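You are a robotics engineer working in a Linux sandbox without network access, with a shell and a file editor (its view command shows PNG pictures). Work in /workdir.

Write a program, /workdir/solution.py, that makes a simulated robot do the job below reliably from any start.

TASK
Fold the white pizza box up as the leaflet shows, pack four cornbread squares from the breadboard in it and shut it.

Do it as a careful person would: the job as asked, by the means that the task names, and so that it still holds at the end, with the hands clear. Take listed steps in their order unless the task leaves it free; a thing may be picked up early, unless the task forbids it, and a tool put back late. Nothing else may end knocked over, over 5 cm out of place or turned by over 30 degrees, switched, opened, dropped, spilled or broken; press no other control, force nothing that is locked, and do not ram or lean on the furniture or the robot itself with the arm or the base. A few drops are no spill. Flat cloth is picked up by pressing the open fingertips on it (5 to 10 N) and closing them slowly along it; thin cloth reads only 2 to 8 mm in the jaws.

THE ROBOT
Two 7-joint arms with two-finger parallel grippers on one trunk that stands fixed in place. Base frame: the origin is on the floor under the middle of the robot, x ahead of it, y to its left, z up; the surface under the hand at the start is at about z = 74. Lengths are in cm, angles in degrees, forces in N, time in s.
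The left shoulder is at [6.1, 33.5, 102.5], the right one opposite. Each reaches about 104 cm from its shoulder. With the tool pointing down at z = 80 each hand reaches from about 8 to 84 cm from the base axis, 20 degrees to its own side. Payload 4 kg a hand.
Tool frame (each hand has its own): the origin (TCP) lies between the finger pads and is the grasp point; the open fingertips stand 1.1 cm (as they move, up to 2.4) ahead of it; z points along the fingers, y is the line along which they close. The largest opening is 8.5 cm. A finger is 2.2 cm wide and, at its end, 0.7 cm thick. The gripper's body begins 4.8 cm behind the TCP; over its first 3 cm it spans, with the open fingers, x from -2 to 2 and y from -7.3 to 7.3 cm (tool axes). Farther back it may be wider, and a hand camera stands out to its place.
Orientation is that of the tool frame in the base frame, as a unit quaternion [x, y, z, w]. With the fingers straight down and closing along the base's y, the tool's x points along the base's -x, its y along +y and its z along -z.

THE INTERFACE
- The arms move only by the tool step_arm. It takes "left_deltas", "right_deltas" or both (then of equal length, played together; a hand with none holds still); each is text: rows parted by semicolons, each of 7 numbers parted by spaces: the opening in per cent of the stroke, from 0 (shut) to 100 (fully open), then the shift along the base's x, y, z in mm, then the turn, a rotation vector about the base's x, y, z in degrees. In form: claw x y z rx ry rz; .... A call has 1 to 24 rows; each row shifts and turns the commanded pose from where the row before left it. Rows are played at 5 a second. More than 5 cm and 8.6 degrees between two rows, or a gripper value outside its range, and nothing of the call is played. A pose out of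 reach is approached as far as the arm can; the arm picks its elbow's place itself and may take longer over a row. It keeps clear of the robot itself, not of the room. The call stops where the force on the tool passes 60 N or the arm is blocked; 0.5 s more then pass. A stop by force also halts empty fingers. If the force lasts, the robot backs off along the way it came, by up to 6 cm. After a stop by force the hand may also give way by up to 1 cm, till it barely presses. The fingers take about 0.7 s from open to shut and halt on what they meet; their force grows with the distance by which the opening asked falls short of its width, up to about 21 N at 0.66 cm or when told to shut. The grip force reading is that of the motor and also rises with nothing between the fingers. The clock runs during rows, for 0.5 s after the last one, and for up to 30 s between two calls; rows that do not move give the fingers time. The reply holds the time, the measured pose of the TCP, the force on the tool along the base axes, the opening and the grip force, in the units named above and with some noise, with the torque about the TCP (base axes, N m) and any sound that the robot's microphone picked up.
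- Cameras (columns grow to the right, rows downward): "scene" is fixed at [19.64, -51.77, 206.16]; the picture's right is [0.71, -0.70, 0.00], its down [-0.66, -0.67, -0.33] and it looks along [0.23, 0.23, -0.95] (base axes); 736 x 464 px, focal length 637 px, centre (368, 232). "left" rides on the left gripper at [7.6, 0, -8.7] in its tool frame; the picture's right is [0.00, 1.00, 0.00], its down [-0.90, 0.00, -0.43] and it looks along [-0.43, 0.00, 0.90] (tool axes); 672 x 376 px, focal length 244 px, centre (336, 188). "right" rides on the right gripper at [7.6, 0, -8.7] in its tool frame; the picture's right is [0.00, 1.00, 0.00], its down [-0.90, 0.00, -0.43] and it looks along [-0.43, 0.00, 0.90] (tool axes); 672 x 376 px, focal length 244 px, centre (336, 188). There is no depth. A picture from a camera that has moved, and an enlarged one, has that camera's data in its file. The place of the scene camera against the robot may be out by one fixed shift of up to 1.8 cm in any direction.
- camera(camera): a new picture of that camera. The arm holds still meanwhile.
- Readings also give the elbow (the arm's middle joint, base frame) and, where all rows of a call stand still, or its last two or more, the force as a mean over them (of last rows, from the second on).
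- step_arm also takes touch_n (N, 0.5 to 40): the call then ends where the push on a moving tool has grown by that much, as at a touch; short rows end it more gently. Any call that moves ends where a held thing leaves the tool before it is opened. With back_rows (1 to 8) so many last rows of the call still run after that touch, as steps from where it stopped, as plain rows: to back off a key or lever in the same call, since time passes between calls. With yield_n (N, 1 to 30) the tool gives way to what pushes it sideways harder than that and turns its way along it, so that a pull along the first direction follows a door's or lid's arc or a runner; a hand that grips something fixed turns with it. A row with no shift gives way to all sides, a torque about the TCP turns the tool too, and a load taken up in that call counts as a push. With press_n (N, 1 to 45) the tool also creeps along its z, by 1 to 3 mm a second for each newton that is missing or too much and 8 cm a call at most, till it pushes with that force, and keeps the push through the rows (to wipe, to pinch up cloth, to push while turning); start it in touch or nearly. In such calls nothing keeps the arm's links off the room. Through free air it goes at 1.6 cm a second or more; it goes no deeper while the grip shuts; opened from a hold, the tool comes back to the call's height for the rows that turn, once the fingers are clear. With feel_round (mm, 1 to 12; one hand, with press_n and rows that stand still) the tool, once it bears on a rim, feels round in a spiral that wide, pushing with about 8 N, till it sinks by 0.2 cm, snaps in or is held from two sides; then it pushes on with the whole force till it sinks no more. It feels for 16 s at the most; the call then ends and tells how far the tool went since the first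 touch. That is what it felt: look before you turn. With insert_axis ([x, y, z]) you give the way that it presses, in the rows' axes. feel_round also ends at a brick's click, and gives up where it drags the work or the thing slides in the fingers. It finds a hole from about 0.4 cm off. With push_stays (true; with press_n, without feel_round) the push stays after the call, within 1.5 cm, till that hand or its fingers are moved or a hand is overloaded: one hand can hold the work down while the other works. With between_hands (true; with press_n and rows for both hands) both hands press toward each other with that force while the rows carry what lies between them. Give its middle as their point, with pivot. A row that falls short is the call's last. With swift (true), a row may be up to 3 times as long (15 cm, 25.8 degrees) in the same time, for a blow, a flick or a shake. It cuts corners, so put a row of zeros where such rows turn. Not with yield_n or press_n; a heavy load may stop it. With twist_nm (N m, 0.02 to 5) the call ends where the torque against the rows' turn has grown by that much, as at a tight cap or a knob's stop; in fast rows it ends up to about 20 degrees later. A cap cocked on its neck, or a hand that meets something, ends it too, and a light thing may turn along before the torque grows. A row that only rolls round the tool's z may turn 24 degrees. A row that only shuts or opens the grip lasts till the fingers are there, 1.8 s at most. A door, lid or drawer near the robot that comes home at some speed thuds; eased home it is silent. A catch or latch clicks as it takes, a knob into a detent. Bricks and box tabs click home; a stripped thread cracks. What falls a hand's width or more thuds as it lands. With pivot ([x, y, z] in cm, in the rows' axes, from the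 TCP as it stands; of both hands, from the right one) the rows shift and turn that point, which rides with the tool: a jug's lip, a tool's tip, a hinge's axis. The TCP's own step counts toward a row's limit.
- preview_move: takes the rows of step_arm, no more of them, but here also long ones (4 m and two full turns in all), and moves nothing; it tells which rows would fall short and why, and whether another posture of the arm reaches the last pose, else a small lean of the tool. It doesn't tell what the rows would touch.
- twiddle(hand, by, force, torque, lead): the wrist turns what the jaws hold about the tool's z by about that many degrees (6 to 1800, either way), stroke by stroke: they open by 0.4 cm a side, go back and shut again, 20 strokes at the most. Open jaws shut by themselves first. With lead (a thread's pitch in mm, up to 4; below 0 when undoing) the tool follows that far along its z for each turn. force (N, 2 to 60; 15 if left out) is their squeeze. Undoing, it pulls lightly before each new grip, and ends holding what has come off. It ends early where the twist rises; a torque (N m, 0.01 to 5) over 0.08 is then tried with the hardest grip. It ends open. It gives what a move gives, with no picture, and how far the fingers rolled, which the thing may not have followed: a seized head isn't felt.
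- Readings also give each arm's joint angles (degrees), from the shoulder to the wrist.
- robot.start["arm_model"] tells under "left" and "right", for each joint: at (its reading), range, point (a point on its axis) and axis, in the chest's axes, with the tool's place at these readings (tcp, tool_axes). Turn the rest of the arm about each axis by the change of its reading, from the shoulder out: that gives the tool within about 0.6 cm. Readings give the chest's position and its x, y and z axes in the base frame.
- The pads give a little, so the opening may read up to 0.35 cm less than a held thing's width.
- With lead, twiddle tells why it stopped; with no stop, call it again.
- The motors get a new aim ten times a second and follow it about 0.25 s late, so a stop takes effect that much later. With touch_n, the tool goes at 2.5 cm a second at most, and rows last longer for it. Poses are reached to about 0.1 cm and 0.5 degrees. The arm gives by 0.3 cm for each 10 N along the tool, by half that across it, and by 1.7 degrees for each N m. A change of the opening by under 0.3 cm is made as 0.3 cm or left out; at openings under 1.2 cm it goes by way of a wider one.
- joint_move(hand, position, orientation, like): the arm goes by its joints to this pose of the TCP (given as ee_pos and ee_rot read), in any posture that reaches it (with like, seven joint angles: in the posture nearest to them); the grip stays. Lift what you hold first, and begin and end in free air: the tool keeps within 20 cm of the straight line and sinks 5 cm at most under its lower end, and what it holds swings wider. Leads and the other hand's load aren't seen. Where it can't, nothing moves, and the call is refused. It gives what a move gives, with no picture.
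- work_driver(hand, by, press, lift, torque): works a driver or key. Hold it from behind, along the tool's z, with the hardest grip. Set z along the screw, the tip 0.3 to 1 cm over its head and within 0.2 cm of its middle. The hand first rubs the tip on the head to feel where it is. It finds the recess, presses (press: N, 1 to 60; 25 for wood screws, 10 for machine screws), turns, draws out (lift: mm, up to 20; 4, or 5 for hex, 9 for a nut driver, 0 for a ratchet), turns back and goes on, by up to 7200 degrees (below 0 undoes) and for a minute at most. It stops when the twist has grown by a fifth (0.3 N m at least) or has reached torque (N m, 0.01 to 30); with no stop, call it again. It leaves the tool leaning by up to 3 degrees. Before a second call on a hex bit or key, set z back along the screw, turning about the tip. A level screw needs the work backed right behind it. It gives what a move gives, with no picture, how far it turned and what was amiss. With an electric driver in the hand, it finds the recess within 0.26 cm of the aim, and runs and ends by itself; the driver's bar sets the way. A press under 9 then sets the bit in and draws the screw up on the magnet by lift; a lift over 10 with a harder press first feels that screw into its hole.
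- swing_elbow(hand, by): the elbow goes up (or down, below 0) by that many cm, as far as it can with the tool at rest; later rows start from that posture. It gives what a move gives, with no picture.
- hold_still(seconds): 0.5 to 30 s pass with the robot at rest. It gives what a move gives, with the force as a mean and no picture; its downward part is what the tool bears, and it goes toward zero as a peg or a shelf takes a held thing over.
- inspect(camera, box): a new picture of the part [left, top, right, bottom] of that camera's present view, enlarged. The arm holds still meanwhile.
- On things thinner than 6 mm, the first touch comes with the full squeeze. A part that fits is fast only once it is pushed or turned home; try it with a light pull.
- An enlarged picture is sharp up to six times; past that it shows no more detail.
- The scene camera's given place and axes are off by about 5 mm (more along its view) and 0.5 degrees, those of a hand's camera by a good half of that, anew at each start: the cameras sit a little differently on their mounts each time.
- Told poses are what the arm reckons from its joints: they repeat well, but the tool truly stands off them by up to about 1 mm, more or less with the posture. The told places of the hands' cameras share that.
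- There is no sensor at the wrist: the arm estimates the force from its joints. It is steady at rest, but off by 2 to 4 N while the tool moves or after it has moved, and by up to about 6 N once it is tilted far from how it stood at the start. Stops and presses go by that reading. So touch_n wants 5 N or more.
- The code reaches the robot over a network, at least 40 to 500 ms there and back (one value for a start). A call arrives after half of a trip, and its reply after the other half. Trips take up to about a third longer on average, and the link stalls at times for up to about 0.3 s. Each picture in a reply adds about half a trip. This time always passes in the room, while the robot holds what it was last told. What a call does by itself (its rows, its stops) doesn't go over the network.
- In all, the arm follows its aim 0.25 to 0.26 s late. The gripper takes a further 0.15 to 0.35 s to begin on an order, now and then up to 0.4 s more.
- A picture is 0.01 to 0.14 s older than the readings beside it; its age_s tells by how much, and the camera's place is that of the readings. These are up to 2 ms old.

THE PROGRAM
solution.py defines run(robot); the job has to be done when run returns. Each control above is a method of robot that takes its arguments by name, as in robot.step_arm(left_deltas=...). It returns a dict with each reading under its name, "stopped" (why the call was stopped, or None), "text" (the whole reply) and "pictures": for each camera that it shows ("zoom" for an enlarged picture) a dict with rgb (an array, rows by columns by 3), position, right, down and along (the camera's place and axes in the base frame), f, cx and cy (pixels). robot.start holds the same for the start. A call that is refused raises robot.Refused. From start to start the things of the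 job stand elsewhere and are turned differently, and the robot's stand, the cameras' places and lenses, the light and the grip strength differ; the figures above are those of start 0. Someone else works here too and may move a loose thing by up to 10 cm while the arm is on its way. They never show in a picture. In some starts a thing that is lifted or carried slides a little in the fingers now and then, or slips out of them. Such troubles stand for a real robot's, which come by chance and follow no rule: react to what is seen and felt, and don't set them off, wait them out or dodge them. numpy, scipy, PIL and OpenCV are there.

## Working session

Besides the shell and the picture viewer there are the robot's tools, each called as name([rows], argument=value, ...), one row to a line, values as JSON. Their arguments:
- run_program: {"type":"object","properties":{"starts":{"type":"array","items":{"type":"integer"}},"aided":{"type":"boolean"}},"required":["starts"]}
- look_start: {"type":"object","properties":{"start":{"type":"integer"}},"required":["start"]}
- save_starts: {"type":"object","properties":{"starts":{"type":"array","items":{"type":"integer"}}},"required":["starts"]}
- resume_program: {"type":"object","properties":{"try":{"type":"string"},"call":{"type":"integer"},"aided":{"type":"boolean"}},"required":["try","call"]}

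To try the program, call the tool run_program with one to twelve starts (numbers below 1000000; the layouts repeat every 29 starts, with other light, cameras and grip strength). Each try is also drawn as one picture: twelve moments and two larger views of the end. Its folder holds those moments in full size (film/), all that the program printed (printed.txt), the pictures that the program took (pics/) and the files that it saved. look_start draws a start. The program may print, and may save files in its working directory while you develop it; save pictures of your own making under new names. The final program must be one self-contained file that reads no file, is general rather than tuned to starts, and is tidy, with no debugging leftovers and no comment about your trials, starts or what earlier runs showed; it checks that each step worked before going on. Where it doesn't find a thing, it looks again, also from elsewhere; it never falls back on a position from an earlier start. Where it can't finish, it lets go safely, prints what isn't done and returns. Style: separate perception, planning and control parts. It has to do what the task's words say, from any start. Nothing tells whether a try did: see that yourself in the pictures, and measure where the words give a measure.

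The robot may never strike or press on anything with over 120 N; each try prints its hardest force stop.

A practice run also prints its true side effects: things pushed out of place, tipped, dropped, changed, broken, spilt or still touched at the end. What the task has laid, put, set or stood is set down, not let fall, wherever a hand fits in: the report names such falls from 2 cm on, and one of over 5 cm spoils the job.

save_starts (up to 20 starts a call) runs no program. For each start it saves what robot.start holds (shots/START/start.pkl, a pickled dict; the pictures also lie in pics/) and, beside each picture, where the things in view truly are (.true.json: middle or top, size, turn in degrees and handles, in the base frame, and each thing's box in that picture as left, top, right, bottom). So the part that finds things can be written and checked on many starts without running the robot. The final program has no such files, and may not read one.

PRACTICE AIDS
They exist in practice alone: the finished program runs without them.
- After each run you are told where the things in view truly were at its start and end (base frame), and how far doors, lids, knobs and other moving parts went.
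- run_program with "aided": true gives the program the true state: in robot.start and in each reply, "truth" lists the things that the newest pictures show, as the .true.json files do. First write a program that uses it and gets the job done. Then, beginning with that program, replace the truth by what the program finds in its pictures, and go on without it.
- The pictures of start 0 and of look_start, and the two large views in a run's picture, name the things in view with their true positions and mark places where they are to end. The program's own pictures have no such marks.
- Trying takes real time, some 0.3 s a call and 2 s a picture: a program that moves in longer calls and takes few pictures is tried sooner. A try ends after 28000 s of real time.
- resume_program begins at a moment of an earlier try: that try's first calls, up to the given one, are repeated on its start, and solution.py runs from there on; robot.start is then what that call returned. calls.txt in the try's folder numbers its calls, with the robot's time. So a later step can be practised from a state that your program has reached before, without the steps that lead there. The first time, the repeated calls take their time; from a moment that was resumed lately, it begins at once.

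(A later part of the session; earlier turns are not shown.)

View /workdir/work/ends082.png

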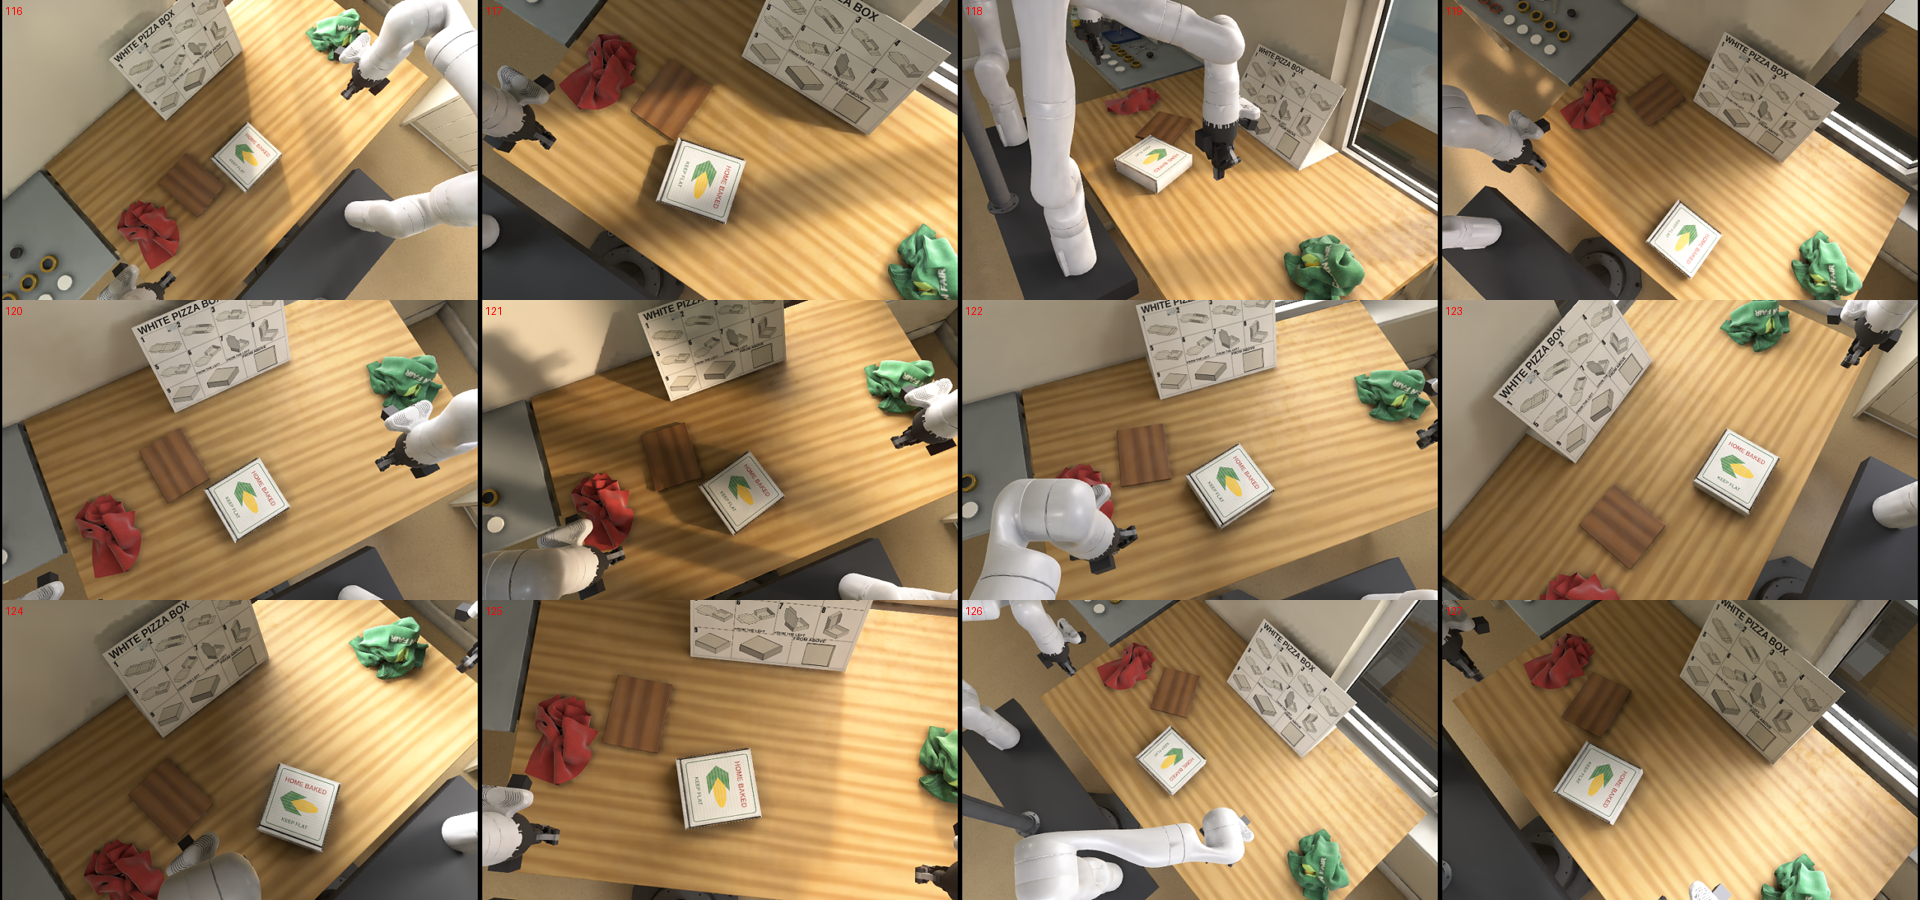

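run_program(starts=[128,129,130,131,132])

```text
start 128: the program ran to its end; ended at 1081 s after 490 calls; force stops 0; side effects: none; picture: runs/083_start128/film.png
truly, at the start (base frame, cm): white pizza box middle [66.0, -15.7, 74.2], turned 177.0 degrees; cornbread square middle [71.2, 22.1, 76.5], turned -13.0 degrees; white pizza box inside top [66.0, -15.9, 74.3], turned 177.0 degrees; cornbread square middle [63.5, 24.3, 76.5], turned -17.0 degrees; cornbread square middle [68.7, 13.3, 76.5], turned -19.0 degrees; cornbread square middle [61.0, 15.5, 76.5], turned -14.0 degrees; napkin middle [55.7, 42.2, 75.8], its own corners [[59.8, 44.4, 74.1], [65.3, 38.4, 74.1], [57.2, 33.4, 74.1], [44.6, 51.0, 74.1]], 29% lying open; white pizza box right side middle [54.9, -15.1, 74.2], turned to -0.0 degrees (shut 90.0, open 0.0); breadboard middle [66.1, 18.8, 74.5], turned -16.0 degrees; white pizza box right back ear middle [54.3, -26.7, 74.2], turned to -0.0 degrees (shut 90.0, open 0.0); white pizza box right front ear middle [55.5, -3.4, 74.2], turned to -0.0 degrees (shut 90.0, open 0.0); white pizza box back wall middle [65.4, -27.3, 74.2], turned to -0.1 degrees (shut 90.0, open 0.0); white pizza box front wall middle [66.6, -4.1, 74.2], turned to -0.0 degrees (shut 90.0, open 0.0); white pizza box wall top middle [66.7, -1.3, 74.2], turned to -0.0 degrees (shut 90.0, open 0.0); white pizza box inner wall middle [66.9, 1.4, 74.2], turned to 0.0 degrees (shut 90.0, open 0.0); white pizza box right lid wing middle [54.7, -38.2, 74.1], turned to 0.0 degrees (shut 90.0, open 0.0)
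truly, at the end (base frame, cm): white pizza box middle [39.4, -4.0, 74.1], turned -150.0 degrees; cornbread square middle [43.9, -4.9, 75.8], turned -151.0 degrees; white pizza box inside top [39.5, -4.1, 74.3], turned -150.0 degrees; cornbread square middle [38.0, -8.4, 75.8], turned -150.0 degrees; cornbread square middle [40.9, 0.4, 75.8], turned -150.0 degrees; cornbread square middle [35.0, -2.8, 75.8], turned 30.0 degrees; white pizza box wall top middle [35.1, 3.7, 79.1], turned to 88.8 degrees (shut 90.0, open 0.0); white pizza box front wall middle [34.9, 4.0, 76.6], turned to 89.4 degrees (shut 90.0, open 0.0); white pizza box inner wall middle [35.3, 3.4, 76.7], turned to 90.4 degrees (shut 90.0, open 0.0); green t-shirt middle [57.2, -60.9, 77.0], its own corners (two of the hem, then the upper outer ends) [[58.3, -64.1, 74.9], [59.0, -61.5, 74.1], [65.8, -55.1, 74.1], [47.2, -63.6, 74.2]], the middle of its top edge [55.5, -56.5, 74.2], 21% lying open; white pizza box left side middle [47.0, 0.3, 76.6], turned to 89.3 degrees (shut 90.0, open 0.0); white pizza box left lid wing middle [46.7, -0.3, 77.1], turned to 93.6 degrees (shut 90.0, open 0.0); white pizza box lid middle [39.8, -4.6, 79.0], turned to 93.0 degrees (shut 90.0, open 0.0); napkin middle [55.7, 42.2, 75.8], its own corners [[59.8, 44.4, 74.1], [65.3, 38.4, 74.1], [57.2, 33.4, 74.1], [44.6, 51.0, 74.1]], 29% lying open; breadboard middle [66.1, 18.8, 74.5], turned -16.0 degrees; white pizza box right lid wing middle [32.6, -8.3, 77.1], turned to 94.0 degrees (shut 90.0, open 0.0)
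truly, parts that move: white pizza box right side turns from 90 (shut) to 0 (open) degrees: -0 at the start, -0 to 144 on the way, 89.5 at the end; white pizza box right back ear turns from 90 (shut) to 0 (open) degrees: -0 at the start, -21.9 to 142.7 on the way, 89.4 at the end; white pizza box right front ear turns from 90 (shut) to 0 (open) degrees: -0 at the start, -21.9 to 141.5 on the way, 89.6 at the end; white pizza box back wall turns from 90 (shut) to 0 (open) degrees: -0.1 at the start, -1.8 to 90.5 on the way, 87.5 at the end; white pizza box front wall turns from 90 (shut) to 0 (open) degrees: -0 at the start, -0 to 90.6 on the way, 89.4 at the end; white pizza box wall top turns from 90 (shut) to 0 (open) degrees: -0 at the start, -0 to 90.3 on the way, 88.8 at the end; white pizza box inner wall turns from 90 (shut) to 0 (open) degrees: 0 at the start, 0 to 123.5 on the way, 90.4 at the end; white pizza box right lid wing turns from 90 (shut) to 0 (open) degrees: 0 at the start, 0 to 160.3 on the way, 94 at the end

start 129: the program ran to its end; ended at 1216 s after 487 calls; force stops 0; side effects: none; picture: runs/083_start129/film.png
truly, at the start (base frame, cm): white pizza box middle [52.2, -25.3, 74.1], turned 166.0 degrees; cornbread square middle [57.9, 11.3, 76.5], turned 178.0 degrees; white pizza box inside top [52.1, -25.5, 74.3], turned 166.0 degrees; cornbread square middle [58.1, 2.1, 76.5], turned -176.0 degrees; cornbread square middle [66.1, 2.3, 76.5], turned -180.0 degrees; cornbread square middle [65.9, 11.5, 76.5], turned -177.0 degrees; white pizza box left side middle [63.0, -27.9, 74.1], turned to 0.0 degrees (shut 90.0, open 0.0); white pizza box back wall middle [49.4, -36.6, 74.1], turned to -0.0 degrees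 (shut 90.0, open 0.0); white pizza box left back ear middle [60.2, -39.2, 74.1], turned to 0.0 degrees (shut 90.0, open 0.0); white pizza box right side middle [41.4, -22.7, 74.1], turned to 0.0 degrees (shut 90.0, open 0.0); white pizza box front wall middle [55.0, -14.0, 74.1], turned to -0.0 degrees (shut 90.0, open 0.0); white pizza box right back ear middle [38.7, -33.9, 74.1], turned to 0.0 degrees (shut 90.0, open 0.0); white pizza box left front ear middle [65.8, -16.5, 74.1], turned to -0.0 degrees (shut 90.0, open 0.0); white pizza box wall top middle [55.6, -11.3, 74.1], turned to -0.0 degrees (shut 90.0, open 0.0); white pizza box lid middle [46.8, -47.4, 74.1], turned to 0.0 degrees (shut 90.0, open 0.0); white pizza box left lid wing middle [56.5, -50.1, 74.1], turned to 0.0 degrees (shut 90.0, open 0.0)
truly, at the end (base frame, cm): white pizza box middle [48.3, -15.5, 74.1], turned 179.0 degrees; cornbread square middle [51.6, -18.9, 75.8], turned 179.0 degrees; white pizza box inside top [48.3, -15.6, 74.3], turned 179.0 degrees; cornbread square middle [44.8, -18.7, 75.8], turned 179.0 degrees; cornbread square middle [51.7, -12.4, 75.8], turned 179.0 degrees; cornbread square middle [44.9, -12.4, 75.8], turned 179.0 degrees; napkin middle [55.7, 27.2, 75.8], its own corners [[59.8, 29.4, 74.1], [65.3, 23.4, 74.1], [57.2, 18.3, 74.1], [44.6, 36.0, 74.1]], 29% lying open; white pizza box right back ear middle [42.2, -24.2, 76.6], turned to 89.4 degrees (shut 90.0, open 0.0); white pizza box back wall middle [48.1, -24.7, 76.6], turned to 87.5 degrees (shut 90.0, open 0.0); white pizza box wall top middle [48.4, -6.6, 79.1], turned to 89.2 degrees (shut 90.0, open 0.0); white pizza box front wall middle [48.4, -6.3, 76.6], turned to 89.4 degrees (shut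 90.0, open 0.0); white pizza box left back ear middle [54.1, -24.4, 76.6], turned to 89.4 degrees (shut 90.0, open 0.0); breadboard middle [62.0, 6.8, 74.5], turned -179.0 degrees; white pizza box lid flap middle [48.4, -7.4, 76.8], turned to 86.4 degrees (shut 90.0, open 0.0); green t-shirt middle [57.2, -75.9, 77.0], its own corners (two of the hem, then the upper outer ends) [[58.3, -79.1, 74.9], [59.0, -76.5, 74.1], [65.8, -70.1, 74.1], [47.2, -78.6, 74.2]], the middle of its top edge [55.5, -71.5, 74.2], 21% lying open; white pizza box lid middle [48.2, -16.2, 78.9], turned to 93.3 degrees (shut 90.0, open 0.0)
truly, parts that move: white pizza box left side turns from 90 (shut) to 0 (open) degrees: 0 at the start, 0 to 142.2 on the way, 89.3 at the end; white pizza box back wall turns from 90 (shut) to 0 (open) degrees: -0 at the start, -1.2 to 90.5 on the way, 87.5 at the end; white pizza box left back ear turns from 90 (shut) to 0 (open) degrees: 0 at the start, -16.9 to 142 on the way, 89.4 at the end; white pizza box right side turns from 90 (shut) to 0 (open) degrees: 0 at the start, 0 to 144.7 on the way, 89.4 at the end; white pizza box front wall turns from 90 (shut) to 0 (open) degrees: -0 at the start, -0.1 to 90.5 on the way, 89.4 at the end; white pizza box right back ear turns from 90 (shut) to 0 (open) degrees: 0 at the start, -23.8 to 142.8 on the way, 89.4 at the end; white pizza box left front ear turns from 90 (shut) to 0 (open) degrees: -0 at the start, -17 to 141.9 on the way, 89.6 at the end; white pizza box wall top turns from 90 (shut) to 0 (open) degrees: -0 at the start, -0 to 90.7 on the way, 89.2 at the end

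start 130: the program ran to its end; ended at 1212 s after 511 calls; force stops 0; side effects: none; picture: runs/083_start130/film.png
truly, at the start (base frame, cm): white pizza box middle [64.4, -17.7, 74.2], turned 113.0 degrees; cornbread square middle [61.9, 20.2, 76.5], turned 164.0 degrees; white pizza box inside top [64.2, -17.8, 74.3], turned 113.0 degrees; cornbread square middle [59.9, 11.2, 76.5], turned 170.0 degrees; cornbread square middle [67.7, 9.5, 76.5], turned 166.0 degrees; cornbread square middle [69.7, 18.5, 76.5], turned 169.0 degrees; white pizza box back wall middle [53.7, -22.3, 74.2], turned to -0.1 degrees (shut 90.0, open 0.0); white pizza box lid middle [43.5, -26.7, 74.1], turned to 0.1 degrees (shut 90.0, open 0.0); white pizza box right back ear middle [49.4, -12.1, 74.2], turned to -0.0 degrees (shut 90.0, open 0.0); white pizza box right lid wing middle [39.2, -17.6, 74.1], turned to 0.0 degrees (shut 90.0, open 0.0); white pizza box left back ear middle [58.2, -32.5, 74.2], turned to -0.0 degrees (shut 90.0, open 0.0); white pizza box left lid wing middle [47.2, -36.1, 74.1], turned to 0.0 degrees (shut 90.0, open 0.0); white pizza box right side middle [60.0, -7.5, 74.2], turned to -0.0 degrees (shut 90.0, open 0.0); white pizza box lid flap middle [33.8, -30.9, 74.2], turned to 0.0 degrees (shut 90.0, open 0.0); white pizza box left side middle [68.8, -27.9, 74.2], turned to -0.0 degrees (shut 90.0, open 0.0); breadboard middle [64.8, 14.8, 74.5], turned 167.0 degrees
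truly, at the end (base frame, cm): white pizza box middle [47.1, -18.2, 74.1], turned -180.0 degrees; cornbread square middle [50.4, -21.6, 75.8], turned 180.0 degrees; white pizza box inside top [47.1, -18.4, 74.3], turned -180.0 degrees; cornbread square middle [43.5, -21.6, 75.8], turned -180.0 degrees; cornbread square middle [50.4, -15.0, 75.8], turned 180.0 degrees; cornbread square middle [43.5, -15.2, 75.8], turned 0.0 degrees; white pizza box right back ear middle [41.2, -27.1, 76.6], turned to 89.4 degrees (shut 90.0, open 0.0); white pizza box back wall middle [47.1, -27.5, 76.6], turned to 87.5 degrees (shut 90.0, open 0.0); white pizza box left back ear middle [53.1, -27.0, 76.6], turned to 89.4 degrees (shut 90.0, open 0.0); breadboard middle [64.8, 14.8, 74.5], turned 167.0 degrees; white pizza box lid middle [47.1, -18.9, 78.9], turned to 93.2 degrees (shut 90.0, open 0.0); white pizza box wall top middle [47.0, -9.4, 79.1], turned to 89.4 degrees (shut 90.0, open 0.0); green t-shirt middle [67.2, -60.9, 77.0], its own corners (two of the hem, then the upper outer ends) [[68.3, -64.1, 74.9], [69.0, -61.5, 74.1], [75.8, -55.1, 74.1], [57.2, -63.6, 74.2]], the middle of its top edge [65.5, -56.5, 74.2], 21% lying open; white pizza box right lid wing middle [39.0, -18.7, 77.0], turned to 93.6 degrees (shut 90.0, open 0.0); white pizza box right side middle [38.4, -18.3, 76.6], turned to 89.3 degrees (shut 90.0, open 0.0); white pizza box front wall middle [47.0, -9.0, 76.6], turned to 89.4 degrees (shut 90.0, open 0.0)
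truly, parts that move: white pizza box back wall turns from 90 (shut) to 0 (open) degrees: -0.1 at the start, -1.7 to 90.5 on the way, 87.5 at the end; white pizza box lid turns from 90 (shut) to 0 (open) degrees: 0.1 at the start, -0.3 to 93.2 on the way, 93.2 at the end; white pizza box right back ear turns from 90 (shut) to 0 (open) degrees: -0 at the start, -22.8 to 142.6 on the way, 89.4 at the end; white pizza box right lid wing turns from 90 (shut) to 0 (open) degrees: 0 at the start, 0 to 159.3 on the way, 93.6 at the end; white pizza box left back ear turns from 90 (shut) to 0 (open) degrees: -0 at the start, -16.2 to 141.8 on the way, 89.4 at the end; white pizza box left lid wing turns from 90 (shut) to 0 (open) degrees: 0 at the start, 0 to 159.4 on the way, 93.6 at the end; white pizza box right side turns from 90 (shut) to 0 (open) degrees: -0 at the start, -0 to 144.4 on the way, 89.3 at the end; white pizza box lid flap turns from 90 (shut) to 0 (open) degrees: 0 at the start, 0 to 111.5 on the way, 86.5 at the end

start 131: the program ran to its end; ended at 1178 s after 504 calls; force stops 0; side effects: none; picture: runs/083_start131/film.png
truly, at the start (base frame, cm): white pizza box middle [60.5, -30.0, 74.2], turned 147.0 degrees; cornbread square middle [62.3, 11.8, 76.5], turned -81.0 degrees; white pizza box inside top [60.4, -30.1, 74.3], turned 147.0 degrees; cornbread square middle [54.6, 2.4, 76.5], turned -83.0 degrees; cornbread square middle [63.6, 3.9, 76.5], turned -77.0 degrees; cornbread square middle [53.2, 10.2, 76.5], turned -78.0 degrees; breadboard middle [58.4, 7.1, 74.5], turned -80.0 degrees; white pizza box right back ear middle [44.9, -33.7, 74.2], turned to -0.0 degrees (shut 90.0, open 0.0); white pizza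 box right side middle [51.2, -24.0, 74.2], turned to -0.0 degrees (shut 90.0, open 0.0); napkin middle [55.7, 27.2, 75.8], its own corners [[59.8, 29.4, 74.1], [65.3, 23.4, 74.1], [57.2, 18.4, 74.1], [44.6, 36.0, 74.1]], 29% lying open; white pizza box back wall middle [54.3, -39.7, 74.2], turned to -0.1 degrees (shut 90.0, open 0.0); white pizza box right lid wing middle [39.6, -43.9, 74.1], turned to 0.0 degrees (shut 90.0, open 0.0); white pizza box right front ear middle [57.5, -14.1, 74.2], turned to -0.0 degrees (shut 90.0, open 0.0); white pizza box lid middle [48.3, -49.1, 74.1], turned to 0.1 degrees (shut 90.0, open 0.0); white pizza box front wall middle [66.8, -20.2, 74.2], turned to -0.0 degrees (shut 90.0, open 0.0); white pizza box wall top middle [68.3, -17.8, 74.2], turned to -0.0 degrees (shut 90.0, open 0.0)
truly, at the end (base frame, cm): white pizza box middle [49.9, -13.3, 74.1], turned -175.0 degrees; cornbread square middle [53.4, -16.3, 75.8], turned -175.0 degrees; white pizza box inside top [49.9, -13.4, 74.3], turned -175.0 degrees; cornbread square middle [46.7, -16.8, 75.8], turned -175.0 degrees; cornbread square middle [52.8, -9.7, 75.8], turned -175.0 degrees; cornbread square middle [46.0, -10.4, 75.8], turned -175.0 degrees; napkin middle [55.7, 27.2, 75.8], its own corners [[59.8, 29.4, 74.1], [65.3, 23.4, 74.1], [57.2, 18.4, 74.1], [44.6, 36.0, 74.1]], 29% lying open; white pizza box wall top middle [49.1, -4.4, 79.1], turned to 90.4 degrees (shut 90.0, open 0.0); breadboard middle [58.4, 7.1, 74.5], turned -80.0 degrees; white pizza box front wall middle [49.1, -4.1, 76.6], turned to 89.4 degrees (shut 90.0, open 0.0); white pizza box right back ear middle [44.8, -22.6, 76.6], turned to 89.4 degrees (shut 90.0, open 0.0); white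 pizza box inner wall middle [49.2, -4.8, 76.6], turned to 88.8 degrees (shut 90.0, open 0.0); white pizza box back wall middle [50.7, -22.5, 76.6], turned to 87.5 degrees (shut 90.0, open 0.0); green t-shirt middle [57.2, -75.9, 77.0], its own corners (two of the hem, then the upper outer ends) [[58.3, -79.1, 74.9], [59.0, -76.5, 74.1], [65.8, -70.1, 74.1], [47.2, -78.6, 74.2]], the middle of its top edge [55.5, -71.5, 74.2], 21% lying open; white pizza box left back ear middle [56.6, -21.6, 76.6], turned to 89.4 degrees (shut 90.0, open 0.0); white pizza box right lid wing middle [41.9, -14.4, 77.0], turned to 93.8 degrees (shut 90.0, open 0.0)
truly, parts that move: white pizza box right back ear turns from 90 (shut) to 0 (open) degrees: -0 at the start, -26.1 to 142.9 on the way, 89.4 at the end; white pizza box right side turns from 90 (shut) to 0 (open) degrees: -0 at the start, -0 to 145.5 on the way, 89.4 at the end; white pizza box back wall turns from 90 (shut) to 0 (open) degrees: -0.1 at the start, -0.8 to 90.5 on the way, 87.5 at the end; white pizza box right lid wing turns from 90 (shut) to 0 (open) degrees: 0 at the start, 0 to 159.5 on the way, 93.8 at the end; white pizza box right front ear turns from 90 (shut) to 0 (open) degrees: -0 at the start, -26.1 to 141.6 on the way, 89.6 at the end; white pizza box lid turns from 90 (shut) to 0 (open) degrees: 0.1 at the start, -0.3 to 93.3 on the way, 93.3 at the end; white pizza box front wall turns from 90 (shut) to 0 (open) degrees: -0 at the start, -0 to 90.6 on the way, 89.4 at the end; white pizza box wall top turns from 90 (shut) to 0 (open) degrees: -0 at the start, -0 to 91.8 on the way, 90.4 at the end

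start 132: the program ran to its end; ended at 1142 s after 498 calls; force stops 0; side effects: none; picture: runs/083_start132/film.png
truly, at the start (base frame, cm): white pizza box middle [51.3, -27.5, 74.1], turned -163.0 degrees; cornbread square middle [54.2, 14.8, 76.5], turned 143.0 degrees; white pizza box inside top [51.3, -27.7, 74.3], turned -163.0 degrees; cornbread square middle [49.0, 7.2, 76.5], turned 149.0 degrees; cornbread square middle [60.8, 10.3, 76.5], turned 148.0 degrees; cornbread square middle [55.6, 2.7, 76.5], turned 145.0 degrees; breadboard middle [54.9, 8.7, 74.5], turned 146.0 degrees; white pizza box right front ear middle [37.2, -19.6, 74.1], turned to -0.0 degrees (shut 90.0, open 0.0); white pizza box front wall middle [47.8, -16.4, 74.2], turned to 0.0 degrees (shut 90.0, open 0.0); white pizza box wall top middle [47.0, -13.7, 74.2], turned to 0.0 degrees (shut 90.0, open 0.0); white pizza box inner wall middle [46.2, -11.1, 74.2], turned to 0.0 degrees (shut 90.0, open 0.0); white pizza box right side middle [40.6, -30.8, 74.1], turned to 0.0 degrees (shut 90.0, open 0.0); white pizza box left front ear middle [58.4, -13.0, 74.2], turned to 0.0 degrees (shut 90.0, open 0.0); white pizza box left side middle [61.9, -24.2, 74.1], turned to 0.0 degrees (shut 90.0, open 0.0); white pizza box right back ear middle [44.1, -41.8, 74.2], turned to 0.0 degrees (shut 90.0, open 0.0); white pizza box back wall middle [54.7, -38.6, 74.2], turned to 0.3 degrees (shut 90.0, open 0.0)
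truly, at the end (base frame, cm): white pizza box middle [41.5, -11.0, 74.1], turned -161.0 degrees; cornbread square middle [45.8, -13.0, 75.8], turned 19.0 degrees; white pizza box inside top [41.6, -11.2, 74.3], turned -161.0 degrees; cornbread square middle [39.6, -15.2, 75.8], turned 19.0 degrees; cornbread square middle [43.8, -6.8, 75.8], turned 19.0 degrees; cornbread square middle [37.3, -9.3, 75.8], turned -161.0 degrees; napkin middle [55.7, 32.2, 75.8], its own corners [[59.8, 34.4, 74.1], [65.3, 28.4, 74.1], [57.2, 23.4, 74.1], [44.6, 41.0, 74.1]], 29% lying open; white pizza box wall top middle [38.6, -2.7, 79.1], turned to 89.3 degrees (shut 90.0, open 0.0); breadboard middle [54.9, 8.7, 74.5], turned 146.0 degrees; white pizza box front wall middle [38.5, -2.4, 76.6], turned to 89.4 degrees (shut 90.0, open 0.0); white pizza box inner wall middle [38.7, -3.1, 76.6], turned to 89.9 degrees (shut 90.0, open 0.0); green t-shirt middle [54.7, -70.2, 76.9], its own corners (two of the hem, then the upper outer ends) [[58.3, -74.0, 74.8], [59.0, -71.5, 74.1], [55.3, -60.2, 74.1], [47.1, -73.8, 74.1]], the middle of its top edge [52.0, -66.1, 74.2], 23% lying open; white pizza box right front ear middle [33.1, -4.6, 76.6], turned to 89.6 degrees (shut 90.0, open 0.0); white pizza box right back ear middle [38.9, -21.4, 76.6], turned to 89.4 degrees (shut 90.0, open 0.0); white pizza box back wall middle [44.6, -19.8, 76.6], turned to 87.5 degrees (shut 90.0, open 0.0); white pizza box lid middle [41.8, -11.7, 79.0], turned to 93.2 degrees (shut 90.0, open 0.0)
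truly, parts that move: white pizza box right front ear turns from 90 (shut) to 0 (open) degrees: -0 at the start, -26.3 to 141.9 on the way, 89.6 at the end; white pizza box front wall turns from 90 (shut) to 0 (open) degrees: 0 at the start, 0 to 90.6 on the way, 89.4 at the end; white pizza box wall top turns from 90 (shut) to 0 (open) degrees: 0 at the start, 0 to 90.8 on the way, 89.3 at the end; white pizza box inner wall turns from 90 (shut) to 0 (open) degrees: 0 at the start, 0 to 123 on the way, 89.9 at the end; white pizza box right side turns from 90 (shut) to 0 (open) degrees: 0 at the start, 0 to 145.6 on the way, 89.3 at the end; white pizza box left front ear turns from 90 (shut) to 0 (open) degrees: 0 at the start, -19.5 to 141.8 on the way, 89.6 at the end; white pizza box left side turns from 90 (shut) to 0 (open) degrees: 0 at the start, 0 to 143.2 on the way, 89.3 at the end; white pizza box right back ear turns from 90 (shut) to 0 (open) degrees: 0 at the start, -26.2 to 142.2 on the way, 89.4 at the end
```

```bash
cd /workdir; for s in 128 129 130 131 132; do echo "== $s"; cat runs/083_start$s/printed.txt; grep -ic "thud" runs/083_start$s/calls.txt; done; python3 -c "
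from PIL import Image, ImageDraw
import glob
ims=[]
for s in range(128,133):
    f=sorted(glob.glob(f'runs/083_start{s}/film/*.png'))[-1]
    im=Image.open(f).convert('RGB')
    ImageDraw.Draw(im).text((5,5),str(s),fill=(255,0,0))
    ims.append(im)
f=sorted(glob.glob(f'runs/083_start132/film/*.png'))[0]
im=Image.open(f).convert('RGB'); ImageDraw.Draw(im).text((5,5),'132 start',fill=(255,0,0)); ims.append(im)
w,h=ims[0].size
M=Image.new('RGB',(w*3,h*2))
for i,im in enumerate(ims): M.paste(im,((i%3)*w,(i//3)*h))
M.save('work/ends083.png')
"; for s in $(seq 116 127); do echo "== $s"; cat runs/082_start$s/printed.txt; done
```

```text
== 128
0
== 129
0
== 130
0
== 131
0
== 132
0
== 116
== 117
Another try to see that the flap is folded, because the finger finds no edge.
== 118
== 119
== 120
== 121
== 122
== 123
== 124
== 125
Another try to see that the front wall is rolled over and locked, because the inner wall does not lie against the ears.
Another try to see that four squares are packed, because the square is no longer where it was.
== 126
Another try to see that four squares are packed, because the square slipped out.
== 127
```

View /workdir/work/ends083.png

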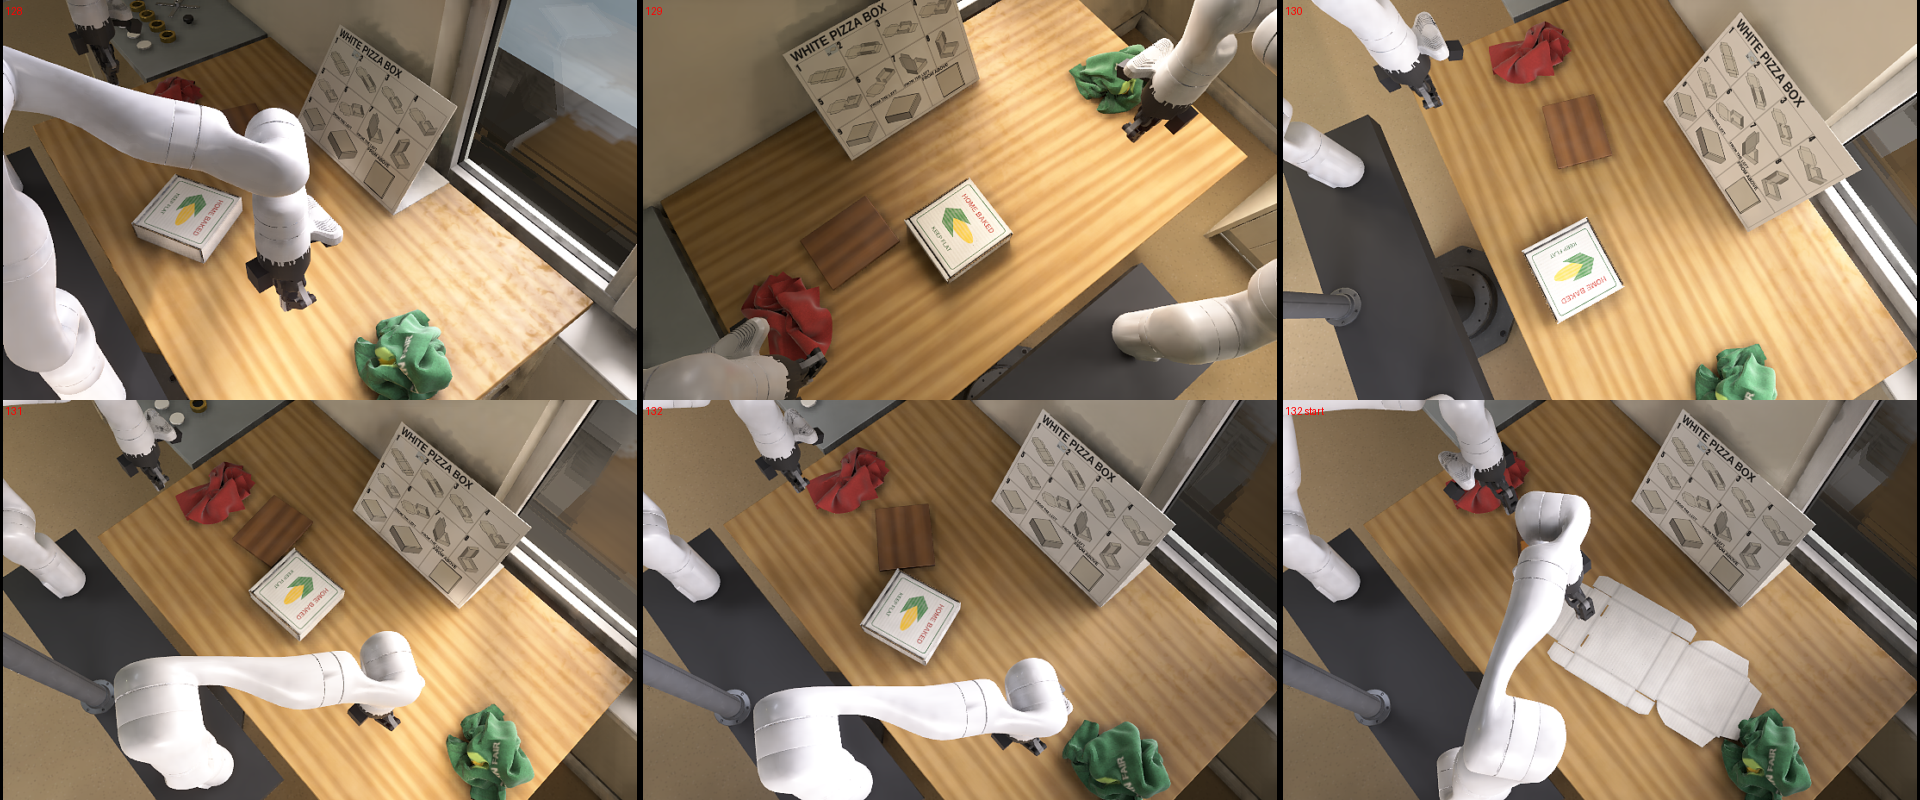

